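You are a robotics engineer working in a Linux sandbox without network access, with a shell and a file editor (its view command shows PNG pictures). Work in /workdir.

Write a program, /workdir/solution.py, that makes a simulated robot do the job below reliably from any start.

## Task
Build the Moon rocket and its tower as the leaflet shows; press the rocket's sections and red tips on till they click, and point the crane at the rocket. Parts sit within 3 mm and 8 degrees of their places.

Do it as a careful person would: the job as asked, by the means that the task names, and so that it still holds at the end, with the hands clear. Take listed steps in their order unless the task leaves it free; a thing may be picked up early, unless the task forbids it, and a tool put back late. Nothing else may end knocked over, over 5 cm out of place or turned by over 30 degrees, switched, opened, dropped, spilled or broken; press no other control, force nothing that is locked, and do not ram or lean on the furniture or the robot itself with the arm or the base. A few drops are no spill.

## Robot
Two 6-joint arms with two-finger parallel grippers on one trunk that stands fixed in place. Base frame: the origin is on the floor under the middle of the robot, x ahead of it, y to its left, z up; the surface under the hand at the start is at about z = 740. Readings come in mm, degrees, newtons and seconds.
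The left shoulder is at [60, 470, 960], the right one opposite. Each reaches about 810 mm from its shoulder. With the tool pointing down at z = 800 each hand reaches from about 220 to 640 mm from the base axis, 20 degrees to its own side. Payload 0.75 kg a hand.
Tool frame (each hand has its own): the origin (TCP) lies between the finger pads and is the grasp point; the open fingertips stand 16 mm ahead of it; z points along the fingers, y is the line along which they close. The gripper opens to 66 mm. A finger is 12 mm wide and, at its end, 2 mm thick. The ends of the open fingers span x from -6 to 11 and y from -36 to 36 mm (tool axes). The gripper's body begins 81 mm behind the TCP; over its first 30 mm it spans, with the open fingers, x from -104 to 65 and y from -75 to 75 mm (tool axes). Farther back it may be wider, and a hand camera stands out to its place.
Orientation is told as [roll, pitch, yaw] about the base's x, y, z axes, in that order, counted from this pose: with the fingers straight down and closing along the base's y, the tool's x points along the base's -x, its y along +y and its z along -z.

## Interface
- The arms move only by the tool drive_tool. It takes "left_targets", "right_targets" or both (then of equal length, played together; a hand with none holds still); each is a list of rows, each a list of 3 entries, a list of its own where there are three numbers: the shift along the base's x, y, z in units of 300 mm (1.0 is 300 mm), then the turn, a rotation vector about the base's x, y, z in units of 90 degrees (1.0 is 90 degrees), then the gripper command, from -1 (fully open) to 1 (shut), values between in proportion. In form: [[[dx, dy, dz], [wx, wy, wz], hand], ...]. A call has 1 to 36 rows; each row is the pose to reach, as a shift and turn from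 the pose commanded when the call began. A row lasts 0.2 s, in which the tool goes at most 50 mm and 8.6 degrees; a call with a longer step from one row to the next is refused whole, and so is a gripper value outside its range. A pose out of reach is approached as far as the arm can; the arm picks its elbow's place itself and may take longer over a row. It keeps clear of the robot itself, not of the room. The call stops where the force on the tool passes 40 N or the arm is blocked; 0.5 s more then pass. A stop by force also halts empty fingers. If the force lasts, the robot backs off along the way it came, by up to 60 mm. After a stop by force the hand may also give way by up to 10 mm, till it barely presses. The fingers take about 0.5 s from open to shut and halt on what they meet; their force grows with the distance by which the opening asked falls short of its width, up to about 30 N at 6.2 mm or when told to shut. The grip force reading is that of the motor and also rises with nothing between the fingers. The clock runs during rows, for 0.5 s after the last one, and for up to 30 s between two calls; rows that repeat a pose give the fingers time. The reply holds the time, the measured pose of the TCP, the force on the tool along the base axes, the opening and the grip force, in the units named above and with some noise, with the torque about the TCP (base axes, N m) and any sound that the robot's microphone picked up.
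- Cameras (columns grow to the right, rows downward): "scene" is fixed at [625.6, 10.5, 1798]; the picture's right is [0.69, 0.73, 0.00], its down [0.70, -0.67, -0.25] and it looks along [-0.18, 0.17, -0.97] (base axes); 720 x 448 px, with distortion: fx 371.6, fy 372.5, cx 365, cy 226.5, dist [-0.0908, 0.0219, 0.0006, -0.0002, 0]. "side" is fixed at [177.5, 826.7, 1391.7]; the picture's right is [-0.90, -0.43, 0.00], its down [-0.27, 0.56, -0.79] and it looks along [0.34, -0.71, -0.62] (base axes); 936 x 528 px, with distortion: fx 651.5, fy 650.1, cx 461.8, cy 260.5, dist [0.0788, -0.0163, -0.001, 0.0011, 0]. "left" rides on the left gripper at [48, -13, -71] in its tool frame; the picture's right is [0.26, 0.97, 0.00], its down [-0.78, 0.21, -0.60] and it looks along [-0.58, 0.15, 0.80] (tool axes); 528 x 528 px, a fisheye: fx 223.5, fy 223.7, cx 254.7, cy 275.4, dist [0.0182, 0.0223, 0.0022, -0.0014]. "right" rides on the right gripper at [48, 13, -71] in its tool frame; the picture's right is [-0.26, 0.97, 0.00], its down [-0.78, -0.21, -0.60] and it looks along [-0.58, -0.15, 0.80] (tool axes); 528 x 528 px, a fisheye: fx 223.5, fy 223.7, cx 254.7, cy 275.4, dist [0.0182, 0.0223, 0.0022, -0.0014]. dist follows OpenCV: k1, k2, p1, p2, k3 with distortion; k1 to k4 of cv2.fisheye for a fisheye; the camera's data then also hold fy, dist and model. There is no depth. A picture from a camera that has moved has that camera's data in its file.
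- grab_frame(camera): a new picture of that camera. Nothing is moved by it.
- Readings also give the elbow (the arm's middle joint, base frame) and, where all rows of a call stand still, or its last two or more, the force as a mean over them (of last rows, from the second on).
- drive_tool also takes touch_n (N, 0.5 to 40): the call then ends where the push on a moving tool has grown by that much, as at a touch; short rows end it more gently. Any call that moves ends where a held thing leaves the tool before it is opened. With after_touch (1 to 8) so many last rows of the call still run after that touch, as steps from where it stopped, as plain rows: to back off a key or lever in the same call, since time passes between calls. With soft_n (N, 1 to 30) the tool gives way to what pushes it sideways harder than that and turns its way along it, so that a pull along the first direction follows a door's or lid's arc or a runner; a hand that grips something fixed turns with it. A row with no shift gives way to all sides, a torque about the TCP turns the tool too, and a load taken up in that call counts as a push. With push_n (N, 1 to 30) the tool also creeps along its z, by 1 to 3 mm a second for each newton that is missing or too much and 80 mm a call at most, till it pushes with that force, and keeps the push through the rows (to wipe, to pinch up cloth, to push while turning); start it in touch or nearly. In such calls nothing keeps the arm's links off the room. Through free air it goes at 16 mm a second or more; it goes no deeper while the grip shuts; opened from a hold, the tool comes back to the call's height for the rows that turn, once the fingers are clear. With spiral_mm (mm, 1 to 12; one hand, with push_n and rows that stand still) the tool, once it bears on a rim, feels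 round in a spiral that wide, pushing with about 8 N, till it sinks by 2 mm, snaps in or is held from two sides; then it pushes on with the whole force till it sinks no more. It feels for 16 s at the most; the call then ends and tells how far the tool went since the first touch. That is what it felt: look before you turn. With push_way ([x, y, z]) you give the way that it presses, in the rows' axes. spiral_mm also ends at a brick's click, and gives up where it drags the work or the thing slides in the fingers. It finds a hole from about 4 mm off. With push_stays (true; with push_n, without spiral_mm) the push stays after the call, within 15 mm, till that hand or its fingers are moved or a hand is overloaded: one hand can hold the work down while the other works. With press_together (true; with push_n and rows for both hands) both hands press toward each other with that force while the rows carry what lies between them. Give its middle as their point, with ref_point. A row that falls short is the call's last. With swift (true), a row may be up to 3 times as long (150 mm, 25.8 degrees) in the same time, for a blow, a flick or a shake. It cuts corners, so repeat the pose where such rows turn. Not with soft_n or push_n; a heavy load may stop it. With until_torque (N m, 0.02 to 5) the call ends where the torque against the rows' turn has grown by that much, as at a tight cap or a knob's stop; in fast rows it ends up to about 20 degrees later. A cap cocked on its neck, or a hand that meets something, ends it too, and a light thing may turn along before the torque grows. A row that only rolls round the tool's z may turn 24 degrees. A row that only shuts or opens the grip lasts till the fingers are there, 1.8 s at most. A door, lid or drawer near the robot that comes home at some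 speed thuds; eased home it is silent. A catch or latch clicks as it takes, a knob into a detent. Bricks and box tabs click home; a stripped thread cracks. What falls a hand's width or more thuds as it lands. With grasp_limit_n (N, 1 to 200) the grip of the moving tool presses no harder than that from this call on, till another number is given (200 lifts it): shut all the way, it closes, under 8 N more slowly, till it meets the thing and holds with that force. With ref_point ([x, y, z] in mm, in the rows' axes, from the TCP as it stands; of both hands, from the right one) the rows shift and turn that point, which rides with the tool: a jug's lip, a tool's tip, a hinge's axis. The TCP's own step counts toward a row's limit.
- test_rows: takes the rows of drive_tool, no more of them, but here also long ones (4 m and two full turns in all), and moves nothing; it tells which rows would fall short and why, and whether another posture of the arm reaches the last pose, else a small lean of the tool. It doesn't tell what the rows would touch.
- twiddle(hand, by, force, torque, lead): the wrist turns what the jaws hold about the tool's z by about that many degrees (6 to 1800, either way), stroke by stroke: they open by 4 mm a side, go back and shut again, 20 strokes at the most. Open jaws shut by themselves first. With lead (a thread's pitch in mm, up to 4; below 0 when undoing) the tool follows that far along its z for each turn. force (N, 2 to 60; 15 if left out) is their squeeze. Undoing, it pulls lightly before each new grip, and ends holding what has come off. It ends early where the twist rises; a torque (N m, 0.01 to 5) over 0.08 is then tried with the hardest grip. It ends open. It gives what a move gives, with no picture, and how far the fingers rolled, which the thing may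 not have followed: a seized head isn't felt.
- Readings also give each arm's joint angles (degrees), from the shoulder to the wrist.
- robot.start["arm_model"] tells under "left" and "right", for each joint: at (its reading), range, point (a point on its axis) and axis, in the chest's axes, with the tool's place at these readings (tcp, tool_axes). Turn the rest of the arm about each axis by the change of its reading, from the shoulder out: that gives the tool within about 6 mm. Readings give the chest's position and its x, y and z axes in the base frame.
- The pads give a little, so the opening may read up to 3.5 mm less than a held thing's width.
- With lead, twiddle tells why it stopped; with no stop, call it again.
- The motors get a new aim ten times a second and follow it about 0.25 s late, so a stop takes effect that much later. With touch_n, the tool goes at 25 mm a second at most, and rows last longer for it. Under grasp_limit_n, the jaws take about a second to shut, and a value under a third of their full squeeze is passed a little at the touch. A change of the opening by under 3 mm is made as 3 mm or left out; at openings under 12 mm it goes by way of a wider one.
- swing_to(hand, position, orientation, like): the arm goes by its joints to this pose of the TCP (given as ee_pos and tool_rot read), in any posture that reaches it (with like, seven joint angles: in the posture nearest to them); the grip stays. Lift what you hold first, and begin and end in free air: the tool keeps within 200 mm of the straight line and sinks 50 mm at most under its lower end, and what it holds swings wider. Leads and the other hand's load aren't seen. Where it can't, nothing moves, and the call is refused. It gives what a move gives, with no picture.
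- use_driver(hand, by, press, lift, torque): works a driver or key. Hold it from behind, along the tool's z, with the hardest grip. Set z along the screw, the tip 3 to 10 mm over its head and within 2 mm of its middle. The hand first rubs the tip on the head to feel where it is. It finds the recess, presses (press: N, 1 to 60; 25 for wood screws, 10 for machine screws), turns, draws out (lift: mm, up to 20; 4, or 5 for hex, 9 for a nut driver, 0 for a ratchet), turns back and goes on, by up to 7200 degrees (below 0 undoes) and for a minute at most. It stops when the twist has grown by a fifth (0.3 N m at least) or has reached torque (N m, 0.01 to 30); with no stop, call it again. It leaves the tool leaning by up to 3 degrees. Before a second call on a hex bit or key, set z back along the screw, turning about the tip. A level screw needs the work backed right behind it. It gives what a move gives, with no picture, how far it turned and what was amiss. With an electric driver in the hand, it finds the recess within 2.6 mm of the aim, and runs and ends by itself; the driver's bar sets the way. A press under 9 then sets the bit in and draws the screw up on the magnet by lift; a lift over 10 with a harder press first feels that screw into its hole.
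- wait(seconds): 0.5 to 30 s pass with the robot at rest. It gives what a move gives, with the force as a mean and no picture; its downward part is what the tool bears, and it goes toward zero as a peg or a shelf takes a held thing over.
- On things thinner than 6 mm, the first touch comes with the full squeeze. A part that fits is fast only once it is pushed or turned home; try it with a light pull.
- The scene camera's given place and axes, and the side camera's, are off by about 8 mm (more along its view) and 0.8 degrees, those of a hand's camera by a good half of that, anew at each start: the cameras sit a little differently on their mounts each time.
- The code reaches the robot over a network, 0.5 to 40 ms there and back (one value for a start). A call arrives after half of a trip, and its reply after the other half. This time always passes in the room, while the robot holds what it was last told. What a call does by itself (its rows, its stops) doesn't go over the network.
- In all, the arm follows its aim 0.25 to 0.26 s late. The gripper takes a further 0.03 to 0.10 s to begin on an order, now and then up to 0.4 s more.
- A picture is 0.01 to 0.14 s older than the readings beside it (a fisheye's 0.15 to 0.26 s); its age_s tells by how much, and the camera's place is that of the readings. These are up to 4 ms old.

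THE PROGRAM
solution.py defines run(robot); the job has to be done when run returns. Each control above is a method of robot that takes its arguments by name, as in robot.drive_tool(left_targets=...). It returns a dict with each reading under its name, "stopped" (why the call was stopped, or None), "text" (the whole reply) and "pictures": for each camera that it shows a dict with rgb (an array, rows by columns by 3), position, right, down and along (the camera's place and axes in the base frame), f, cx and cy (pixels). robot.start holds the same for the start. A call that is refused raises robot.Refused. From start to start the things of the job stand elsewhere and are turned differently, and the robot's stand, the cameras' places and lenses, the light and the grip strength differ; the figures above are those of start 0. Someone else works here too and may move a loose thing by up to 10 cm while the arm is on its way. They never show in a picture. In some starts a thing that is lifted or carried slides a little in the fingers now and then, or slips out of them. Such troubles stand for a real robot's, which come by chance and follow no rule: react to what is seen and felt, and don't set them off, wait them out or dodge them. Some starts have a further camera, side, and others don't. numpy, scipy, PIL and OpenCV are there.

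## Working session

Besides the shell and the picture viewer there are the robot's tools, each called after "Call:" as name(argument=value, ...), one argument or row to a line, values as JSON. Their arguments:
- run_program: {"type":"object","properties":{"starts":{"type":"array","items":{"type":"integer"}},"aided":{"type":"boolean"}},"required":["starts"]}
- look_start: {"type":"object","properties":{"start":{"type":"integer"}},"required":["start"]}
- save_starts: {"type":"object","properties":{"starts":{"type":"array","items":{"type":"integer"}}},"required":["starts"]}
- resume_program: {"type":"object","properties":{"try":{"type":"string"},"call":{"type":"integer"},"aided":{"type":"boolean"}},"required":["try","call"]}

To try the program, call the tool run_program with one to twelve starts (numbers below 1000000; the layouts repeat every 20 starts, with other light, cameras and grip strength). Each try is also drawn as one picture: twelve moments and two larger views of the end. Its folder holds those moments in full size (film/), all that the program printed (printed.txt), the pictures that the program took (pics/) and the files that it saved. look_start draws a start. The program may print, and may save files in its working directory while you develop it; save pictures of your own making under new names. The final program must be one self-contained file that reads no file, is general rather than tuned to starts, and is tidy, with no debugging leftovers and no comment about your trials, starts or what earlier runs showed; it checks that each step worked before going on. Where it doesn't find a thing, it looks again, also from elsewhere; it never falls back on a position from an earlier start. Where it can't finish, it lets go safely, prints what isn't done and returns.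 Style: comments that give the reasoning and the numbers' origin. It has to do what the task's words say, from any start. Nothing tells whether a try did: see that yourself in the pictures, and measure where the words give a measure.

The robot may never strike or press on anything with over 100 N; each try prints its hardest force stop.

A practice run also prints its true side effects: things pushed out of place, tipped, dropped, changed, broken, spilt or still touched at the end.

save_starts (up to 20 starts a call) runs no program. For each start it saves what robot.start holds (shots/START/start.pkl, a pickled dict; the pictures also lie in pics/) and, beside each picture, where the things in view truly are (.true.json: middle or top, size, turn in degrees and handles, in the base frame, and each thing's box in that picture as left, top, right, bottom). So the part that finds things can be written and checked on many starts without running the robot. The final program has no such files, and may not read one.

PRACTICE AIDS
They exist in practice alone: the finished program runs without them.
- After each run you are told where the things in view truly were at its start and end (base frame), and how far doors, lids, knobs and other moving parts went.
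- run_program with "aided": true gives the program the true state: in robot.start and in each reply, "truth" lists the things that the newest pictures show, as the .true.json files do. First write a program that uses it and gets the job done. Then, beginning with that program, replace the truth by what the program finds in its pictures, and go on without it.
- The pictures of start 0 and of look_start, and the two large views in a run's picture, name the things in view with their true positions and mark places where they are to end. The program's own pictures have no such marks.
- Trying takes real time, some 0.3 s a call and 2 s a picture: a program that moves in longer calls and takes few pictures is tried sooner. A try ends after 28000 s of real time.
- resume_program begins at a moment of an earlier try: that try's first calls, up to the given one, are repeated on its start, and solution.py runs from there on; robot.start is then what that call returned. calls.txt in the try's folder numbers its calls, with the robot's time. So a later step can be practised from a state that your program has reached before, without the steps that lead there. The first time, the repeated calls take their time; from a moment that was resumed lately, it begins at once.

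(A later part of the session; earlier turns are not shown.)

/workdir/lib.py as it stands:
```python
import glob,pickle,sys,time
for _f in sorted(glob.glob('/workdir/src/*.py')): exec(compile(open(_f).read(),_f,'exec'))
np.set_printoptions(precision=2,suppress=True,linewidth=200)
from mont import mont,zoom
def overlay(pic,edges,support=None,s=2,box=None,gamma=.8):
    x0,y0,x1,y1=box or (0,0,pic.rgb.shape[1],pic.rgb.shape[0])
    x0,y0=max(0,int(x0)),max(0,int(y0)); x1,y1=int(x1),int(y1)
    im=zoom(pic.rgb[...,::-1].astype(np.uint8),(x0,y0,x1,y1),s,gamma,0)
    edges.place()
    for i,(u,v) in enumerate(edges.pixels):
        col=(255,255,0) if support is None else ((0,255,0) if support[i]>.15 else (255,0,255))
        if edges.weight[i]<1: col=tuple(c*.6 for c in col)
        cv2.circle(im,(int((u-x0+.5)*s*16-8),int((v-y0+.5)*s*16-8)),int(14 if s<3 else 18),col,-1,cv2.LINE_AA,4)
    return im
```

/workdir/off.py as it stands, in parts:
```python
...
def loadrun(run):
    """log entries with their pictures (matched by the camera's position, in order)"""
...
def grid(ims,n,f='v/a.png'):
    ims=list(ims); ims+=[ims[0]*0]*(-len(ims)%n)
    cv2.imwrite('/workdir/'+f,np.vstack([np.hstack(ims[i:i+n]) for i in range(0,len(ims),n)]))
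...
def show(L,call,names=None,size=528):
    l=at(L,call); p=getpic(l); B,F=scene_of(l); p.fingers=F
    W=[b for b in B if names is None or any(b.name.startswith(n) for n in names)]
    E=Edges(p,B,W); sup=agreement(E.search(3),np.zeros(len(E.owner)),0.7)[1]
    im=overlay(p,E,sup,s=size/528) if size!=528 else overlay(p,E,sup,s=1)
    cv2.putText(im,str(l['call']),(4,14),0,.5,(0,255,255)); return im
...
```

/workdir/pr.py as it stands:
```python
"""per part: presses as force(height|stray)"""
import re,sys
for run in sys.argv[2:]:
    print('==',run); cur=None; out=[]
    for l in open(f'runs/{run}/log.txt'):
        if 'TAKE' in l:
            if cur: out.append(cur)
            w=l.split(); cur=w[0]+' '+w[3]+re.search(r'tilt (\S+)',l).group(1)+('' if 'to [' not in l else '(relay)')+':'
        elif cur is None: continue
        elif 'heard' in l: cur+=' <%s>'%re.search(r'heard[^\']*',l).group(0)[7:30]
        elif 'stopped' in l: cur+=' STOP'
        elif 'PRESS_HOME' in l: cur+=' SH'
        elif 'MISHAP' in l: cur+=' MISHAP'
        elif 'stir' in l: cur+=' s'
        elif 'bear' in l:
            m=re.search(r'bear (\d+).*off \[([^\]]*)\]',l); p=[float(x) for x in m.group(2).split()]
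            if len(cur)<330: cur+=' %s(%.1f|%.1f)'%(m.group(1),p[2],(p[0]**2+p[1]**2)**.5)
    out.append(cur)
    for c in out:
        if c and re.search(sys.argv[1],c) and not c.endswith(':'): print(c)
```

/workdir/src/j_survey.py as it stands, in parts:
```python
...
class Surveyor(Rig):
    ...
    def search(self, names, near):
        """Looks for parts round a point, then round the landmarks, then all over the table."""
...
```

```bash
cd /workdir; grep -E "TAKE|MISHAP|FIND|real|SEARCH|PUT_AWAY|DRAW|RELOC|ALIGN" runs/033_start60/log.txt | cut -c1-150
```

```text
           FIND leaflet 0.55 [767. 296. 740.] yaw -6 lean 0 views 1 cpu 0.3
           FIND green tray 0.84 [503. 390. 740.] yaw 1 lean 0 views 1 cpu 0.3
           FIND blue tray 0.70 [ 517. -170.  740.] yaw 171 lean 0 views 1 cpu 0.3
           FIND pad 0.92 [552. 156. 740.] yaw 18 lean 0 views 1 cpu 0.3
  40    99  RELOCATE
           FIND blue tray 0.25 [ 490. -160.  740.] yaw 174 lean 0 views 6 cpu 2.3
  40    99  ALIGN [-6.9 -3.5  1.8] [0. 0. 0.]
           FIND first 0.59 [579. 455. 744.] yaw 3 lean 0 views 12 cpu 2.8
           FIND second 0.37 [590. -98. 744.] yaw 3 lean 0 views 12 cpu 3.4
           FIND tail 0.74 [494. 458. 744.] yaw -9 lean 0 views 12 cpu 5.9
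           FIND tower 0.49 [ 589. -182.  744.] yaw -2 lean 0 views 12 cpu 4.5
           FIND tower 0.50 [ 589. -182.  744.] yaw -1 lean 0 views 12 cpu 4.2
           FIND booster 0.61 [591. 321. 744.] yaw -5 lean 0 views 12 cpu 3.3
           FIND booster 0.25 [ 580. -103.  744.] yaw 2 lean 0 views 12 cpu 3.5
           FIND ring 0.44 [403. -98. 744.] yaw 4 lean 0 views 12 cpu 3.2
           FIND third 0.32 [609. -98. 744.] yaw -10 lean 0 views 12 cpu 3.3
           FIND crane 0.38 [ 511. -157.  744.] yaw -143 lean 0 views 12 cpu 4.2
           FIND tip 0.96 [492. 375. 744.] yaw -1 lean 0 views 12 cpu 0.3
           FIND tip 0.33 [ 606. -177.  744.] yaw -3 lean 0 views 12 cpu 3.3
           FIND fin 0.89 [428. 341. 744.] yaw -87 lean 0 views 12 cpu 2.3
           FIND fin 0.84 [386. 339. 744.] yaw -87 lean 0 views 12 cpu 2.5
           FIND fin 0.93 [424. 436. 744.] yaw -88 lean 1 views 12 cpu 2.4
           FIND fin 0.48 [ 591. -191.  773.] yaw 14 lean 95 views 12 cpu 5.0
           FIND capsule 0.31 [401. -91. 753.] yaw -17 lean 82 views 12 cpu 2.9
           FIND escape 0.09 [415. -87. 751.] yaw 95 lean 94 views 12 cpu 2.9
  40    99  SEARCH
  48   146  ALIGN [2.6 2.9 1. ] [0. 0. 0.]
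           FIND second 0.31 [502. 456. 744.] yaw 5 lean 0 views 4 cpu 1.5
           FIND tower 0.00 views 4 cpu 1.0
           FIND tower 0.00 views 4 cpu 1.0
           FIND booster 0.75 [596. 378. 744.] yaw -5 lean 0 views 4 cpu 1.2
           FIND ring 0.52 [593. 455. 744.] yaw 1 lean 0 views 4 cpu 1.0
           FIND third 0.29 [520. 458. 744.] yaw -3 lean 0 views 4 cpu 1.4
           FIND crane 0.00 views 4 cpu 1.4
           FIND tip 0.82 [499. 320. 744.] yaw -4 lean 0 views 4 cpu 0.2
           FIND fin 0.64 [429. 443. 744.] yaw -87 lean 1 views 4 cpu 1.5
           FIND capsule 0.42 [551. 499. 763.] yaw 89 lean 117 views 4 cpu 1.6
           FIND escape 0.32 [610. 333. 753.] yaw 73 lean 98 views 4 cpu 1.3
  54   174  ALIGN [-1.9 -0.1  0.2] [0. 0. 0.]
           FIND second 0.37 [501. 456. 744.] yaw 6 lean 0 views 3 cpu 1.4
           FIND tower 0.00 views 3 cpu 0.9
           FIND tower 0.00 views 3 cpu 0.9
           FIND third 0.52 [288. 338. 788.] yaw 44 lean 171 views 3 cpu 1.2
           FIND crane 0.41 [657. 475. 740.] yaw -178 lean 0 views 3 cpu 1.1
           FIND capsule 0.39 [541. 447. 756.] yaw 102 lean 89 views 3 cpu 1.2
           FIND escape 0.31 [434. 445. 752.] yaw -76 lean 93 views 3 cpu 1.0
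  60   196  ALIGN [ 6.4  1.6 -0. ] [0. 0. 0.]
           FIND second 0.35 [746. 439. 755.] yaw -122 lean 71 views 3 cpu 1.6
           FIND tower 0.00 views 3 cpu 0.9
           FIND tower 0.00 views 3 cpu 0.9
           FIND crane 0.32 [667. 607. 740.] yaw 154 lean 0 views 3 cpu 1.8
           FIND capsule 0.68 [595. 318. 757.] yaw 121 lean 92 views 3 cpu 1.3
           FIND escape 0.23 [657. 457. 749.] yaw 115 lean 97 views 3 cpu 1.0
  66   218  ALIGN [ 2.2 -0.8 -0.2] [0. 0. 0.]
           FIND second 0.33 [747. 346. 761.] yaw -143 lean 81 views 3 cpu 1.5
           FIND tower 0.00 views 3 cpu 0.8
           FIND tower 0.00 views 3 cpu 0.9
           FIND crane 0.00 views 3 cpu 1.1
           FIND escape 0.39 [396. 329. 744.] yaw 7 lean 0 views 3 cpu 1.0
  72   238  ALIGN [-2.4 -2.7 -0.7] [0. 0. 0.]
           FIND second 0.19 [225. 385. 740.] yaw 5 lean 0 views 3 cpu 1.4
           FIND tower 0.19 [201. 371. 852.] yaw 74 lean 173 views 3 cpu 0.9
           FIND tower 0.16 [199. 366. 852.] yaw 84 lean 176 views 3 cpu 0.9
           FIND crane 0.00 views 3 cpu 1.0
           FIND escape 0.26 [395. 465. 751.] yaw 66 lean 92 views 3 cpu 0.8
  78   259  ALIGN [0. 0. 0.] [0. 0. 0.]
           FIND second 0.14 [203. 287. 765.] yaw -66 lean 91 views 3 cpu 1.5
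           FIND tower 0.00 views 3 cpu 0.8
           FIND tower 0.00 views 3 cpu 0.8
           FIND crane 0.00 views 3 cpu 1.0
           FIND escape 0.24 [422. 191. 749.] yaw 122 lean 98 views 3 cpu 0.7
  84   277  ALIGN [-1.   0.  -0.2] [0. 0. 0.]
           FIND second 0.37 [733. 216. 756.] yaw -151 lean 70 views 3 cpu 1.4
           FIND tower 0.00 views 3 cpu 0.8
           FIND tower 0.00 views 3 cpu 0.8
           FIND crane 0.00 views 3 cpu 1.0
           FIND escape 0.34 [605. 315. 754.] yaw 172 lean 102 views 3 cpu 0.7
  90   296  ALIGN [0. 0. 0.] [0. 0. 0.]
           FIND second 0.74 [ 614. -105.  744.] yaw 1 lean 0 views 3 cpu 0.7
           FIND tower 0.68 [ 610. -182.  855.] yaw -92 lean 176 views 3 cpu 1.2
           FIND tower 0.68 [ 582. -192.  857.] yaw -57 lean 160 views 3 cpu 1.1
           FIND crane 0.77 [ 537. -154.  744.] yaw -146 lean 0 views 3 cpu 1.2
           FIND escape 0.20 [446. -90. 753.] yaw 5 lean 99 views 3 cpu 1.0
  96   316  ALIGN [0. 0. 0.] [0. 0. 0.]
           FIND escape 0.40 [438. -72. 759.] yaw 153 lean 116 views 3 cpu 1.1
 103   340  RELOCATE
           FIND blue tray 0.55 [ 488. -173.  740.] yaw 0 lean 0 views 3 cpu 1.1
 103   340  ALIGN [0. 0. 0.] [-28.7 -14.1   6.1]
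           FIND escape 0.47 [ 399. -244.  744.] yaw 8 lean 0 views 3 cpu 1.1
 109   357  ALIGN [0. 0. 0.] [ 0.6 -2.3 -0.2]
           FIND escape 0.52 [ 388. -245.  744.] yaw -7 lean 0 views 3 cpu 1.0
 109   357  DRAW_PAD
 112       MISHAP the pad has been moved
 148   494  ALIGN [-1.8  1.   0.1] [2.7 7.  0.7]
 148   494  DRAW_PAD
 162   557 TAKE tail [503. 463. 744.] lean 0 left tilt 12 grip [ 0.  0. 23.] to tail section
 164       MISHAP the tail isn't where it was
 164   562  SEARCH
 172   579  ALIGN [-1.7  0.2 -0. ] [0. 0. 0.]
           FIND tail 0.72 [477. 450. 744.] yaw -12 lean 0 views 4 cpu 2.4
 172   579 TAKE tail [477. 450. 744.] lean 0 left tilt 12 grip [ 0.  0. 23.] to tail section
 174       MISHAP something near the tail has been moved
 174   586  SEARCH
 182   603  ALIGN [2.8 0.6 0.4] [0. 0. 0.]
           FIND first 0.44 [593. 455. 744.] yaw 11 lean 0 views 4 cpu 1.4
 188   618  ALIGN [-2.8  0.1 -0.7] [0. 0. 0.]
           FIND first 0.60 [593. 456. 744.] yaw 1 lean 0 views 3 cpu 0.9
 188   618 TAKE tail [476. 452. 744.] lean 0 left tilt 12 grip [ 0.  0. 23.] to tail section
 206   646 TAKE fin [437. 445. 744.] lean 0 left tilt 0 grip [ 4.  0. 25.] to fin
 208       MISHAP something near the fin has been moved
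 208   653  SEARCH
 216   675  ALIGN [0. 0. 0.] [0. 0. 0.]
           FIND third 0.36 [208. 299. 787.] yaw -161 lean 171 views 4 cpu 1.6
 222   690  ALIGN [0. 0. 0.] [0. 0. 0.]
           FIND third 0.31 [207. 237. 787.] yaw 43 lean 168 views 3 cpu 1.3
 228   706  ALIGN [-0.4 -1.4 -0.5] [0. 0. 0.]
           FIND third 0.36 [215. 387. 787.] yaw 78 lean 161 views 3 cpu 1.2
 234   721  ALIGN [-0.4 -0.3 -0. ] [0. 0. 0.]
           FIND third 0.42 [295. 336. 788.] yaw 73 lean 168 views 3 cpu 1.5
 240   737  ALIGN [ 0.7 -0.3  0.2] [0. 0. 0.]
           FIND third 0.40 [733. 258. 755.] yaw 114 lean 84 views 3 cpu 1.3
 246   752  ALIGN [-0.2  0.1  0. ] [0. 0. 0.]
           FIND third 0.41 [725. 241. 756.] yaw 177 lean 90 views 3 cpu 1.2
 252   768  ALIGN [-2.6  1.4 -0.9] [0. 0. 0.]
           FIND third 0.48 [762. 460. 751.] yaw -131 lean 75 views 3 cpu 1.2
 258   785  ALIGN [0. 0. 0.] [0. 0. 0.]
           FIND third 0.31 [210.  80. 787.] yaw -110 lean 176 views 3 cpu 1.4
 264   800  ALIGN [0. 0. 0.] [0. 0. 0.]
           FIND third 0.68 [526. -88. 744.] yaw -2 lean 0 views 3 cpu 1.0
 264   800 TAKE fin [432. 442. 744.] lean 1 left tilt 0 grip [ 4.  0. 25.] to fin
 287   846 TAKE fin [436. 348. 744.] lean 1 left tilt 24 grip [10.  0. 22.] to fin
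 306   878 TAKE fin [392. 344. 744.] lean 1 left tilt -12 grip [ 4.  0. 25.] to fin
 308       MISHAP something near the fin has been moved
 308   883  SEARCH
 316   903  ALIGN [-1.4  2.9 -0.5] [0. 0. 0.]
           FIND fin 0.88 [391. 443. 744.] yaw -90 lean 2 views 4 cpu 0.6
 316   903 TAKE fin [389. 349. 744.] lean 0 left tilt -12 grip [ 4.  0. 25.] to fin
 336   937 TAKE fin [390. 442. 744.] lean 0 left tilt 24 grip [10.  0. 22.] to fin
 358   978 TAKE first [588. 453. 744.] lean 0 left tilt 24 grip [ 0.  0. 60.] to first stage
 395  1033 TAKE booster [593. 384. 744.] lean 0 left tilt 12 grip [ 0.  0. 80.] to booster
 397       MISHAP something near the booster has been moved
 397  1038  SEARCH
 405  1054  ALIGN [-0.1 -0.1 -0.3] [0. 0. 0.]
           FIND ring 0.43 [667. 618. 765.] yaw 113 lean 165 views 4 cpu 1.2
 411  1069  ALIGN [-0.9  2.   0.1] [0. 0. 0.]
           FIND ring 0.38 [726. 598. 765.] yaw 88 lean 178 views 3 cpu 1.0
 417  1084  ALIGN [-1.2  0.4 -0. ] [0. 0. 0.]
           FIND ring 0.34 [300. 349. 766.] yaw 12 lean 93 views 3 cpu 0.7
 423  1099  ALIGN [ 0.9 -0.7  0.2] [0. 0. 0.]
           FIND ring 0.15 [520. 209. 787.] yaw 64 lean 173 views 3 cpu 1.1
 429  1116  ALIGN [-0.7  0.7  1.2] [0. 0. 0.]
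           FIND ring 0.30 [205. 367. 762.] yaw 48 lean 76 views 3 cpu 1.2
 435  1132  ALIGN [-0.1 -0.7 -0. ] [0. 0. 0.]
           FIND ring 0.41 [563. 190. 787.] yaw -92 lean 88 views 3 cpu 1.0
 441  1148  ALIGN [0. 0. 0.] [0. 0. 0.]
           FIND ring 0.30 [214. 243. 763.] yaw -162 lean 81 views 3 cpu 1.4
 447  1164  ALIGN [0. 0. 0.] [0. 0. 0.]
           FIND ring 0.89 [434. -86. 744.] yaw 0 lean 0 views 3 cpu 0.1
 447  1164 TAKE booster [594. 382. 744.] lean 0 left tilt 12 grip [ 0.  0. 80.] to booster
 467  1196 TAKE booster [594. 322. 744.] lean 0 left tilt 24 grip [ 0.  0. 91.] to booster
 486  1224 TAKE tip [499. 322. 744.] lean 0 left tilt 12 grip [ 0.  0. 13.] to red tip
 488       MISHAP something near the tip has been moved
 488  1229  SEARCH
 496  1246  ALIGN [-1.6 -1.6  1. ] [0. 0. 0.]
           FIND capsule 0.42 [743. 403. 753.] yaw 100 lean 92 views 4 cpu 1.5
 502  1262  ALIGN [ 1.5 -1.5  0.8] [0. 0. 0.]
           FIND capsule 0.60 [733. 280. 752.] yaw -127 lean 87 views 3 cpu 1.3
 502  1262 TAKE tip [502. 316. 744.] lean 0 left tilt 12 grip [ 0.  0. 13.] to red tip
 534  1310 TAKE tip [500. 381. 744.] lean 0 left tilt -34 grip [ 0.  0. 13.] to red tip
 573  1373 TAKE ring [438. -86. 744.] lean 0 left tilt 34 grip [ 0.  0. 14.] to black ring
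 576       MISHAP something near the ring has been moved
 576  1382  SEARCH
 586  1414  ALIGN [0. 0. 0.] [  3.4 -14.3   2.2]
           FIND crane 0.47 [ 507. -161.  744.] yaw -142 lean 0 views 4 cpu 1.7
 592  1430  ALIGN [0. 0. 0.] [ 1.2 -0.1 -0.2]
           FIND crane 0.55 [ 509. -163.  744.] yaw -141 lean 0 views 3 cpu 1.6
 593  1438 TAKE ring [ 436. -102.  744.] lean 0 left tilt 34 grip [ 0.  0. 14.] to black ring
 596       MISHAP the ring isn't where it was
 602  1465  SEARCH
 611  1492  ALIGN [0. 0. 0.] [ 0.6 -0.4  1.6]
           FIND ring 0.51 [399. -98. 744.] yaw 1 lean 0 views 4 cpu 1.4
 612  1502 TAKE ring [399. -98. 744.] lean 0 left tilt 34 grip [ 0.  0. 14.] to black ring
 615       MISHAP the ring isn't where it was
 621  1529  SEARCH
 630  1556  ALIGN [0. 0. 0.] [0.1 0.4 1.4]
           FIND ring 0.91 [400. -92. 744.] yaw 6 lean 0 views 4 cpu 0.3
 631  1564 TAKE ring [400. -92. 744.] lean 0 left tilt 34 grip [ 0.  0. 14.] to black ring
 634       MISHAP the ring isn't where it was
 640  1591  SEARCH
 649  1617  ALIGN [0. 0. 0.] [-0.  -1.   0.9]
           FIND ring 0.93 [401. -92. 744.] yaw 9 lean 0 views 4 cpu 0.3
 650  1626 TAKE ring [401. -92. 744.] lean 0 left tilt 24 grip [ 0.  0. 14.] to black ring
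 653       MISHAP the ring isn't where it was
 659  1652  SEARCH
 668  1678  ALIGN [0. 0. 0.] [0.1 1.3 0.3]
           FIND ring 0.61 [397. -90. 744.] yaw 5 lean 0 views 4 cpu 1.6
 669  1688 TAKE ring [397. -90. 744.] lean 0 left tilt 34 grip [ 0.  0. 14.] to black ring
 672       MISHAP the ring isn't where it was
 678  1715  SEARCH
 687  1741  ALIGN [0. 0. 0.] [-0.2  1.8 -0.6]
           FIND ring 0.68 [396. -89. 744.] yaw -1 lean 0 views 4 cpu 1.7
 688  1751 TAKE ring [396. -89. 744.] lean 0 left tilt -34 grip [ 0.  0. 14.] to black ring
 691       MISHAP the ring isn't where it was
 698  1784  SEARCH
 707  1810  ALIGN [0. 0. 0.] [ 0.2 -0.4 -0. ]
           FIND ring 0.34 [ 241. -127.  765.] yaw -151 lean 173 views 4 cpu 1.7
 713  1826  ALIGN [0. 0. 0.] [-0.8 -1.2  0.4]
           FIND ring 0.46 [397. -93. 744.] yaw -2 lean 0 views 3 cpu 1.2
 720  1851  ALIGN [0. 0. 0.] [0. 0. 0.]
           FIND ring 0.18 [219.  63. 740.] yaw -10 lean 0 views 3 cpu 1.3
 727  1874  ALIGN [0. 0. 0.] [0. 0. 0.]
           FIND ring 0.18 [ 205. -251.  740.] yaw -7 lean 0 views 3 cpu 1.3
 734  1898  ALIGN [0. 0. 0.] [0. 0. 0.]
           FIND ring 0.19 [447. 115. 740.] yaw -4 lean 0 views 3 cpu 1.4
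 741  1922  ALIGN [0. 0. 0.] [ 1.7 -0.   0.5]
           FIND ring 0.69 [ 567. -103.  769.] yaw 105 lean 159 views 3 cpu 1.2
 741       MISHAP the ring can't be brought to its place by either hand
 748  1946  SEARCH
 757  1971  ALIGN [0. 0. 0.] [-1.8 -3.  -0.2]
           FIND ring 0.74 [393. -93. 744.] yaw -7 lean 0 views 4 cpu 1.0
 758  1981 TAKE ring [393. -93. 744.] lean 0 left tilt -34 grip [ 0.  0. 14.] to black ring
 761       MISHAP the ring isn't where it was
 761  1993  SEARCH
 771  2026  ALIGN [0. 0. 0.] [-0.  -0.4 -0.2]
           FIND ring 0.22 [ 247. -134.  740.] yaw 8 lean 0 views 4 cpu 1.7
 777  2042  ALIGN [0. 0. 0.] [-0.5  0.9  0.3]
           FIND ring 0.64 [391. -92. 744.] yaw 2 lean 0 views 3 cpu 0.9
 778  2050 TAKE ring [391. -92. 744.] lean 0 left tilt 24 grip [ 0.  0. 14.] to black ring
 781       MISHAP the ring isn't where it was
 781       MISHAP one step has failed too often
real 1952 cpu 443
```

```bash
cd /workdir; sed -n 1,48p runs/033_start60/log.txt | cut -c1-200; echo; sed -n 1,40p runs/033_start64/log.txt | grep -v travel | cut -c1-200
```

```text
   3     6  travel left [ 280.  520. 1040.] [-0.3  1.  -0.6] q [ 13. -25. 119.  -0.  87.  13.] bias [-0.2  0.1 -0.1  0.1  0.1 -0.2]
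   4    13  travel right [ 280. -520. 1040.] [ 0.2 -0.8 -0.4] q [-13. -25. 118.  -0.  87. -13.] bias [ 0.1  0.  -0.   0.   0.1  0.1]
           FIND leaflet 0.55 [767. 296. 740.] yaw -6 lean 0 views 1 cpu 0.3
           FIND green tray 0.84 [503. 390. 740.] yaw 1 lean 0 views 1 cpu 0.3
           FIND blue tray 0.70 [ 517. -170.  740.] yaw 171 lean 0 views 1 cpu 0.3
           FIND pad 0.92 [552. 156. 740.] yaw 18 lean 0 views 1 cpu 0.3
   6    21  travel right [375. -69. 980.] [-2.3  2.2  2.1] q [52. 24. 72.  0. 74.  0.] bias [-0.1  0.1  0.1 -0.   0.   0. ]
   7    21     missed pad 0.34/283
   7    21     missed pad 0.31/294
   7    21   look arm [0. 0. 0.]  LOST ['pad']
   7    21   look arm [0. 0. 0.]  LOST ['pad']
   8    25  travel right [375. -69. 950.] [ 1.1 -0.4  0.6] q [ 45.  20.  88.  20.  55. -50.] bias [-0.   0.   0.1 -0.   0.  -0.1]
   9    25   look arm [0. 0. 0.]  LOST ['pad']
  10    31  travel right [375. -69. 950.] [-1.2 -0.7 -1.3] q [ 57.  22.  84. -15.  60.  46.] bias [-0.1  0.1 -0.1  0.1  0.1 -0.1]
  11    31   look arm [0. 0. 0.]  LOST ['pad']
  12    34  travel right [ 458. -208.  950.] [ 1.4 -1.1  1.1] q [33. 19. 86.  0. 65. -0.] bias [ 0.1  0.   0.  -0.  -0.  -0. ]
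  13    34     missed blue tray 0.25/233
  13    34   look arm [0. 0. 0.]  LOST ['pad']
  13    34   look arm [0. 0. 0.]  LOST ['pad']
  14    38  travel right [ 458. -208.  925.] [0.3 0.6 0.9] q [36. 22. 87. -7. 64. 45.] bias [ 0.   0.1  0.1 -0.  -0.   0.1]
  15    38     missed blue tray 0.17/249
  15    38   look arm [0. 0. 0.]  LOST ['pad']
  15    38   look arm [0. 0. 0.]  LOST ['pad']
  16    44  travel right [ 458. -208.  925.] [-1.6 -0.8 -0.3] q [ 31.  22.  87.   7.  65. -45.] bias [ 0.   0.   0.  -0.  -0.2 -0.1]
  17    44     missed blue tray 0.15/250
  17    44   look arm [0. 0. 0.]  LOST ['pad']
  17    44   look arm [0. 0. 0.]  LOST ['pad']
  18    47  travel right [ 458. -208.  905.] [ 1.8  1.5 -0.2] q [33. 35. 69.  0. 86. -0.] bias [ 0.   0.   0.1 -0.   0.1  0. ]
  19    47     missed blue tray 0.17/231
  19    47   look arm [0. 0. 0.]  LOST ['pad']
  19    47   look arm [0. 0. 0.]  LOST ['pad']
  20    53  travel right [ 280. -520. 1040.] [-0.4 -0.6 -0.3] q [-13. -25. 119.  -0.  87. -13.] bias [0.  0.  0.  0.1 0.1 0. ]
  21    59  travel left [490. 196. 980.] [-2.2 -3.3  1.8] q [-33.  24.  72.   0.  74.  -0.] bias [ 0.1  0.1 -0.1  0.   0.1 -0.1]
  22    59   look arm [0. 0. 0.]  LOST ['pad']
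  23    63  travel left [490. 196. 950.] [0.1 1.6 1.1] q [-39.  20.  88.  20.  55. -50.] bias [ 0.   0.2 -0.1 -0.   0.1 -0. ]
  24    63   look arm [0. 0. 0.]  LOST ['pad']
  25    68  travel left [490. 196. 950.] [-0.5  0.3 -2.9] q [-28.  22.  84. -15.  60.  46.] bias [ 0.   0.  -0.1 -0.1  0.   0. ]
  26    68   look arm [0. 0. 0.]  LOST ['pad']
  27    72  travel left [434. 402. 950.] [ 0.1 -0.7  1. ] q [-10.   1. 110.  -0.  58.   0.] bias [ 0.1  0.1 -0.1 -0.1  0.1 -0. ]
  28    72   look g 0.43/245 MOVED[-15.   -1.6  -0.3] arm [5.4 7.6 2.4]  LOST ['pad']
  29    76  travel left [434. 402. 925.] [0.2 0.2 0.9] q [ -7.   4. 112. -10.  57.  49.] bias [-0.   0.1 -0.1  0.1  0.1 -0.1]
  30    76   look g 0.42/262 arm [0.5 0.5 0.9]  LOST ['pad']
  31    82  travel left [434. 402. 925.] [1.3 0.  0.4] q [-15.   5. 112.   7.  57. -48.] bias [-0.   0.   0.1  0.  -0.  -0.1]
  32    82     missed green tray 0.31/241
  32    82   look arm [0. 0. 0.]  LOST ['pad']
  32    82   look arm [0. 0. 0.]  LOST ['pad']
  33    86  travel left [434. 402. 905.] [-0.3  0.5  0.2] q [-11.  17.  99.  -2.  75.   0.] bias [-0.1  0.1 -0.   0.1  0.  -0.1]
  34    86   look g 0.40/231 arm [ 1.1  0.5 -1.3]  LOST ['pad']

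           FIND leaflet 0.81 [762. 196. 740.] yaw -12 lean 0 views 1 cpu 0.2
           FIND green tray 0.88 [548. 270. 740.] yaw 0 lean 0 views 1 cpu 0.2
           FIND blue tray 0.84 [ 585. -286.  740.] yaw -179 lean 0 views 1 cpu 0.4
           FIND pad 0.95 [498.   2. 740.] yaw 128 lean 0 views 1 cpu 0.3
   7    21   look p 0.92/368 MOVED[-0.3 10.4 -0.4] arm [ 3.7 -5.2  2.4]  
   9    25   look p 0.90/460 MOVED[-0.4  2.9 -0.7] arm [ 0.2  0.8 -1. ]  
  11    30   look p 0.90/478 arm [-0.   0.2  0.1]  
  13    34   look b 0.53/237 MOVED[-1.9  1.5  0.7] p 0.92/295 MOVED[ 0.1 -2.5 -0.4] arm [-1.8 -0.  -1.6]  
  15    38   look b 0.65/253 p 0.76/84 arm [0.2 0.  0.2]  
  17    43   look b 0.52/254 p 0.95/45 arm [0.5 0.4 0.1]  
  19    47   look b 0.48/226 p 0.98/110 arm [ 0.1  0.7 -1.1]  
  22    60   look p 0.98/451 MOVED[-7.1  3.6  0.6] arm [-2.1  5.9 -0.5]  
  24    64   look p 0.97/534 arm [ 1.8  1.3 -0.1]  
  26    69   look p 0.95/536 MOVED[-1.8  1.   0.2] arm [-2.5 -0.6 -0.4]  
  28    73     missed green tray 0.33/248
  28    73   look p 0.90/361 arm [-0.8 -0.3  0. ]  
  28    73   look p 0.90/361 arm [-0.8 -0.3  0. ]  
  30    77   look g 0.44/257 MOVED[-3.9 -0.4  2. ] p 0.81/130 arm [ 2.  -0.6  0.7]  
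  32    82   look g 0.42/232 p 0.99/51 arm [-0.4 -0.2  0.7]  
  34    86   look g 0.46/234 p 0.80/167 arm [ 0.1  0.4 -0. ]  
  34    86  ALIGN [-1.3 -0.3 -0.3] [ 3.6 -4.6 -1.3]
           FIND first 0.67 [626. 342. 744.] yaw 3 lean 0 views 12 cpu 2.7
           FIND second 0.59 [ 667. -202.  744.] yaw -1 lean 0 views 12 cpu 3.2
```

```bash
cd /workdir; export OMP_NUM_THREADS=1; python - <<'E'
from off import *
L=loadrun('033_start60')
grid([show(L,7),show(L,22)],2)
E
```

```text
(no output)
```

View /workdir/v/a.png

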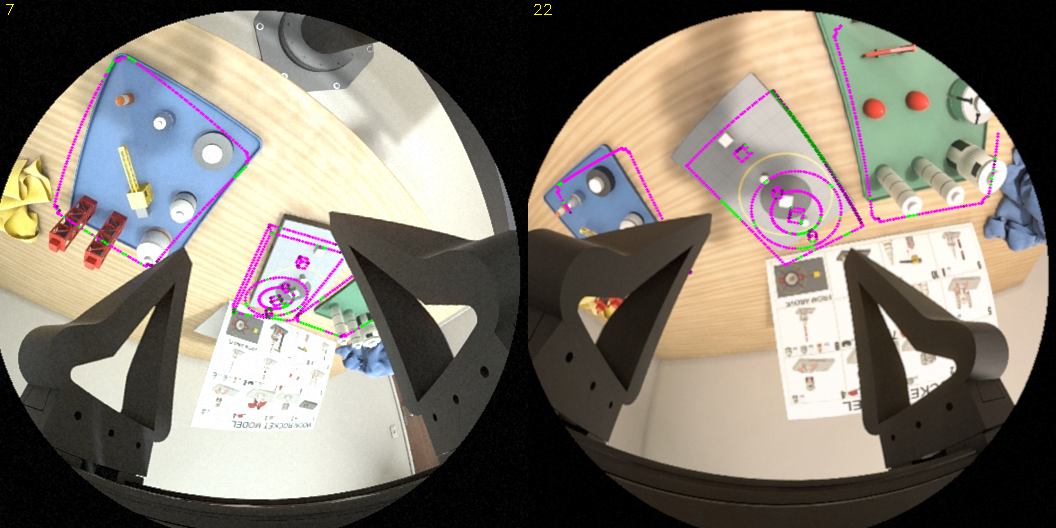

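```bash
cd /workdir; sed -n '100,135p' runs/033_start64/log.txt | cut -c1-190; python pr.py "tip|boost|caps|esca" 033_start64 033_start60 033_start70 033_start72 | cut -c1-520
```

```text
  71   211   look g 0.75/191 b 0.95/106 arm [ 0.6 -0.7 -0.9]  LOST ['pad']
  72   216  travel left [411. 100. 970.] [-0.3  1.4 -3.8] q [-51.  26.  71.  11.  73. -43.] bias [-0.  -0.2 -0.1 -0.2  0.1 -0. ]
  73   216   look g 0.84/146 b 0.94/57 arm [-0.2  0.5 -0.3]  LOST ['pad']
  73   216  RELOCATE
           FIND pad 0.92 [542.   3. 740.] yaw 128 lean 0 views 3 cpu 0.8
  73   216  ALIGN [-0.7 -0.6 -0.3] [-1.  -1.5 -0.9]
  73   216  DRAW_PAD
  74   251  travel left [518.  35. 821.] [2.2 0.1 3.1] q [-47.  67.  25.  11.  77. -38.] bias [-0.1 -0.5  0.8 -0.1 -0.5 -0.1]
  75   251   look g 0.98/64 b 1.00/25 p 0.97/765 MOVED[ 2.4 -1.2  0.1] arm [-0.2  0.2 -0.6]  
  76   253   move [ 3.1 -2.6 13.1]  F [-4.1  5.2  2.7]
  77   253   look g 1.00/59 b 1.00/23 p 0.98/773 arm [ 0.3 -0.1  0.3]  
  78   255   move [-2.5  2.  -0.4]  F [-10.5  10.3   1.6]
  79   256   move [ 1.8 -2.3 11.2]  F [-2.2  3.4  3.2]
  80   257   move [ 2.4 -2.9 16. ]  F [-11.   12.5   4.6]
  81   259   grip 0 -> 0.0 23.2 [ 0.1 -0.1 -4.7]
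  82   260   grip 36 -> 35.9 0.0 [-0.1  0.1 -0.2]
  83   262   move [-2.1 -0.  -7.6]  F [-6.2  6.4  0. ]
  84   268  travel left [427. 116. 925.] [-0.8 -0.7 -7.6] q [-43.  28.  77.  -3.  65.  45.] bias [ 0.   0.3  0.1 -0.1  0.1  0.1]
  85   268   look g 0.81/139 b 0.95/106 p 0.96/446 MOVED[-2.6  0.3 -0.3] arm [-0.2  0.6  0.6]  
  86   274  travel left [427. 116. 925.] [-0.1  0.9 -2.9] q [-48.  28.  77.  12.  65. -44.] bias [ 0.   0.2 -0.1 -0.2  0.1  0.2]
  87   274   look g 0.83/162 b 0.93/42 p 0.95/381 arm [-0.1  0.6  0. ]  
  87   274 TAKE tail [535. 337. 744.] lean 0 left tilt 24 grip [ 0.  0. 23.] to tail section
  88   279  travel left [534. 337. 834.] [-0.6  2.2  0.1] q [-26.  31.  93.  34.  48. -85.] bias [-0.   0.2 -0.2 -0.2  0.   0.3]
  89   279   look g 0.71/117 arm [-1.3 -1.1  0.4] | tail 0.87/446 [-0.9  4.9  0.   0.   0.   1. ]  
  90   281   move [-0.2 -1.7  0.5]  F [ 1.  -1.1  1.7]
  91   281   look g 0.61/95 arm [-0.3 -0.2 -0.1] | tail 0.81/528 [-0.4  0.1  0.   0.   0.  -0. ]  
  92   282   move [-0.1 -0.7 -0. ]  F [ 5.1 -3.1 -2.5]
  93   284   move [ 0.1  1.2 -0.9]  F [ 0.4 -0.4  2.3]
  94   284     missed green tray 0.24/53
  94   284   look arm [ 0.1 -0.  -0.5] | tail 0.88/506 [ 0.2 -0.1  0.   0.   0.   0.1]  
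  94   284   look arm [ 0.1 -0.  -0.5] | tail 0.88/506 [ 0.2 -0.1  0.   0.   0.   0.1]  
  95   286   grip 0 -> 58.9 23.0 [ 0.2 -0.4 -0.1]
  96   288   move [-1.4  0.8 -2.4]  F [-0.4  0.2 -3.7]
  97   288   look g 0.71/61 arm [-0.2 -0.1 -0.1] | tail 0.86/506 [-0.1  0.1 -0.4  0.1 -0.1  0.1]  
  97   288  MOUNT
  98   294  travel left [518.  34. 825.] [ 0.5 -0.6  0.2] q [-44.  50.  61.  -1.  43.  14.] bias [ 0.1  0.  -0.1  0.   0.1  0.1]
== 033_start64
254 booster34: 4(10.6|0.7) 4(10.7|0.5) 8(10.5|0.4) 0(10.8|0.8) s 4(10.9|0.9) 4(10.9|1.0) 4(11.0|1.1) 8(10.6|0.7) 0(11.8|0.5) 4(10.5|1.1) 4(10.6|1.0) 4(10.6|0.9) 8(11.3|1.1) 8(11.5|1.9) 8(11.6|2.1) 0(12.3|2.0) s 4(11.8|1.7) 4(11.6|1.3) 4(11.5|0.9) 8(10.8|0.8) 8(10.7|0.7) 0(10.8|1.1) s 4(10.8|0.9) 4(10.8|0.9) 4(10.8|0.8) 8(10.6|0.6) s s s s s s MISHAP
379 booster34: 4(10.3|0.9) 4(10.3|0.8) 4(10.3|0.9) 8(10.0|0.8) 8(10.0|0.8) 8(10.0|0.8) 0(10.6|0.9) s 4(10.5|1.7) 4(11.0|1.9) 4(11.0|1.5) 8(10.1|0.8) 8(9.9|0.8) 8(9.9|0.9) 0(9.7|1.1) 4(9.6|1.1) 4(9.6|1.0) 4(10.1|0.1) 8(10.2|1.1) 8(10.2|1.2) 8(10.3|1.9) 0(11.1|2.2) s 4(10.9|0.8) 4(10.9|0.5) 8(10.6|0.7) 0(11.2|0.6) s 4(10.2|0.8) 4(10.2|0.8) s s
491 tip105: 4(2.7|0.2) 0(3.3|0.1) SH 4(-2.7|0.5) 8(-3.5|0.5) 12(-3.8|0.5) 16(-4.5|0.1) <snap> 20(-5.7|0.6) 12(-5.6|0.4) 4(-5.2|0.6) STOP 0(-3.9|0.7)
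526 tip34: SH STOP 4(-5.0|2.6) 4(-9.8|1.8) 4(-11.9|0.1) 8(-23.5|1.9) 0(-30.4|0.4) 4(-4.8|2.0) 4(-5.5|1.7) 4(-11.7|2.6) 8(-26.9|3.8) 0(-30.6|0.7) 4(-6.1|4.2) 4(-11.6|0.7) 4(-11.8|2.7) 8(-22.8|2.5) 0(-27.3|0.1) 4(-4.5|2.7) 4(-4.6|2.2) 4(-4.5|1.4) 8(-5.8|0.7) STOP 12(-26.6|5.7) 4(-32.1|0.5) 0(-31.9|0.5) 4(-5.0|1.6) 4(-5.2|1.2) 4(-5.2|1.2)
739 capsule54: SH 4(-0.2|0.2) 8(-0.2|0.6) 12(-0.5|0.5) 16(-0.9|1.8) 16(-0.8|1.6) 16(-0.9|1.5) <snap> 20(-1.3|0.9) 12(-1.4|0.9) 4(-1.1|0.6) 0(0.1|1.7)
781 escape54: 4(7.8|1.0) 4(7.7|1.1) 4(7.7|1.4) 8(7.7|1.2) 8(7.6|1.1) 8(7.7|1.1) 0(8.2|0.9) s SH 4(-0.8|0.9) 4(-0.8|0.9) 4(-0.8|0.5) 8(-0.8|0.6) 12(-1.1|0.5) <snap> 16(-2.1|1.0) 8(-2.0|0.9) 0(-1.6|2.0)
== 033_start60
395 booster12: MISHAP
486 tip12: MISHAP
502 tip12: SH 4(0.1|0.5) 8(0.1|0.7) 8(0.1|0.4) 12(-0.1|0.4) 16(-0.2|0.6) <snap> 20(-1.2|0.3) 12(-1.2|0.4) 4(-1.1|0.3) 0(-1.1|0.6)
534 tip-34: SH 4(0.2|0.6) 8(-0.1|0.8) 8(-0.3|0.8) 8(-0.2|1.0) 12(-0.7|0.6) 16(-1.3|1.1) 16(-1.2|1.5) 16(-1.3|1.1) <snap> 20(-2.7|1.4) 12(-2.6|1.1) 4(-1.6|0.5) 0(-1.6|0.6)
== 033_start70
242 tip-54: SH 4(-1.2|1.4) 4(-1.2|1.2) 4(-1.2|0.4) 8(-1.7|0.3) 12(-2.1|0.4) 16(-3.2|1.0) 16(-3.7|1.4) 16(-3.8|1.3) 20(-4.8|1.5) 20(-4.9|1.5) 20(-5.2|1.5) <snap> 24(-6.6|1.3) 16(-6.4|1.4) 8(-6.2|1.4) 0(-5.6|2.2)
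281 tip0: SH 4(-1.0|0.3) 8(-1.7|0.4) 12(-2.1|1.1) 12(-2.2|1.5) 12(-2.1|0.4) 16(-2.6|0.8) 16(-2.7|0.7) 16(-3.0|0.9) 20(-3.4|0.2) 24(-4.3|1.5) 24(-4.6|1.2) 24(-4.7|1.0) <snap> 28(-5.7|0.4) 20(-5.5|0.6) 12(-5.5|0.4) 4(-5.4|0.7) 0(-5.2|0.6)
434 capsule49: SH 4(-0.1|0.0) 8(-0.4|0.8) 8(-0.5|0.9) 8(-0.5|0.9) 12(-0.5|1.2) 12(-0.4|0.9) 12(-0.5|0.8) <snap> 16(-1.4|0.6) 8(-1.2|0.5) 0(-0.8|1.0)
486 escape12: SH 4(-0.1|0.4) 8(-0.5|0.7) <snap> 12(-1.7|0.5) 4(-1.6|0.4) 0(-1.5|0.4)
== 033_start72
202 booster0: MISHAP
250 tip62: 4(2.6|0.9) 0(3.5|0.5) SH 4(-0.5|0.4) 8(-0.8|0.9) 8(-1.0|0.9) 8(-1.0|0.8) 12(-1.7|0.4) 16(-2.0|0.5) 20(-2.3|0.1) <snap> 24(-3.3|0.4) 16(-3.3|0.3) 8(-3.1|0.5) STOP 0(-1.3|1.8)
285 tip0: SH <snap>
424 capsule43: 4(1.7|2.8) 0(4.0|0.2) SH 4(-0.2|0.4) 8(-0.3|0.7) 8(-0.3|0.9) 8(-0.3|0.8) 12(-0.4|0.6) 16(-0.6|0.6) 20(-1.0|1.0) <snap> 20(-1.7|0.1) 12(-1.7|0.8) 4(-1.1|2.2) 0(-1.0|1.7)
466 escape49: 4(2.3|1.7) 0(3.1|1.3) SH 4(-0.5|0.7) 4(-0.4|0.8) 4(-0.4|0.8) 8(-0.6|1.2) 8(-0.6|0.9) 8(-0.6|0.9) <snap> 12(-1.7|1.1) 4(-1.6|1.4) 0(-1.6|1.6)
```

```bash
cd /workdir; for r in runs/0{28,32,33}*; do python - $r <<'E'
import re,sys
out=[]
for l in open(sys.argv[1]+'/log.txt'):
    if 'TAKE' in l or 'SEARCH' in l or 'DRAW' in l: break
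    m=re.search(r'FIND (\w+)[ a-z]* (\d\.\d\d)',l)
    if m: out.append(m[1][:2]+m[2][2:])
print(sys.argv[1][5:],*out)
E
done
```

```text
028_start26 le55 gr86 bl87 pa95 fi56 se46 ta84 to67 to65 bo21 bo21 ri84 th68 cr69 ti96 ti95 fi93 fi90 fi89 fi91 ca82 es75
028_start27 le55 gr87 bl66 pa96 fi63 se50 ta78 to62 to68 bo20 bo24 ri91 th72 cr82 ti97 ti95 fi93 fi91 fi88 fi94 ca85 es79
028_start43 le49 gr87 bl82 pa93 fi71 se80 ta77 to75 to83 bo85 bo80 ri92 th85 cr86 ti97 ti85 fi94 fi90 fi90 fi93 ca80 es75
028_start45 le52 gr86 bl87 pa90 fi80 se55 ta86 to82 to85 bo92 bo91 ri94 th88 cr89 ti96 ti96 fi93 fi91 fi92 fi91 ca84 es77
032_start48 le59 gr90 bl92 pa95 fi56 se48 ta78 to67 to73 bo79 bo27 ri86 th63 cr76 ti97 ti74 fi93 fi95 fi90 fi92 ca56 es63
032_start49 le64 gr87 bl87 pa94 fi63 se53 ta81 to68 to61 bo80 bo77 ri65 th62 cr72 ti96 ti83 fi89 fi90 fi89 fi92 ca72 es67
032_start50 le55 gr85 bl89 pa95 bl38 fi72 se33 ta86 to65 to70 bo33 bo33 ri79 th65 cr84 ti93 ti94 fi93 fi90 fi88 fi91 ca89 es79
032_start51 le52 gr88 bl86 pa94 fi38 se78 ta77 to89 to86 bo26 bo26 ri93 th84 cr95 ti97 ti92 fi92 fi91 fi89 fi91 ca88 es80
033_start60 le55 gr84 bl70 pa92 bl25 fi59 se37 ta74 to49 to50 bo61 bo25 ri44 th32 cr38 ti96 ti33 fi89 fi84 fi93 fi48 ca31 es09
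033_start64 le81 gr88 bl84 pa95 fi67 se59 ta80 to76 to86 bo83 bo76 ri87 th80 cr90 ti96 ti93 fi91 fi90 fi88 fi89 ca79 es79
033_start70 le59 gr87 bl84 pa94 fi68 se64 ta78 to84 to81 bo83 bo74 ri64 th82 cr87 ti97 ti93 fi91 fi90 fi81 fi91 ca87 es84
033_start72 le60 gr85 bl88 pa96 fi67 se77 ta80 to89 to85 bo92 bo08 ri91 th80 cr92 ti97 ti93 fi92 fi90 fi85 fi89 ca87 es78
```

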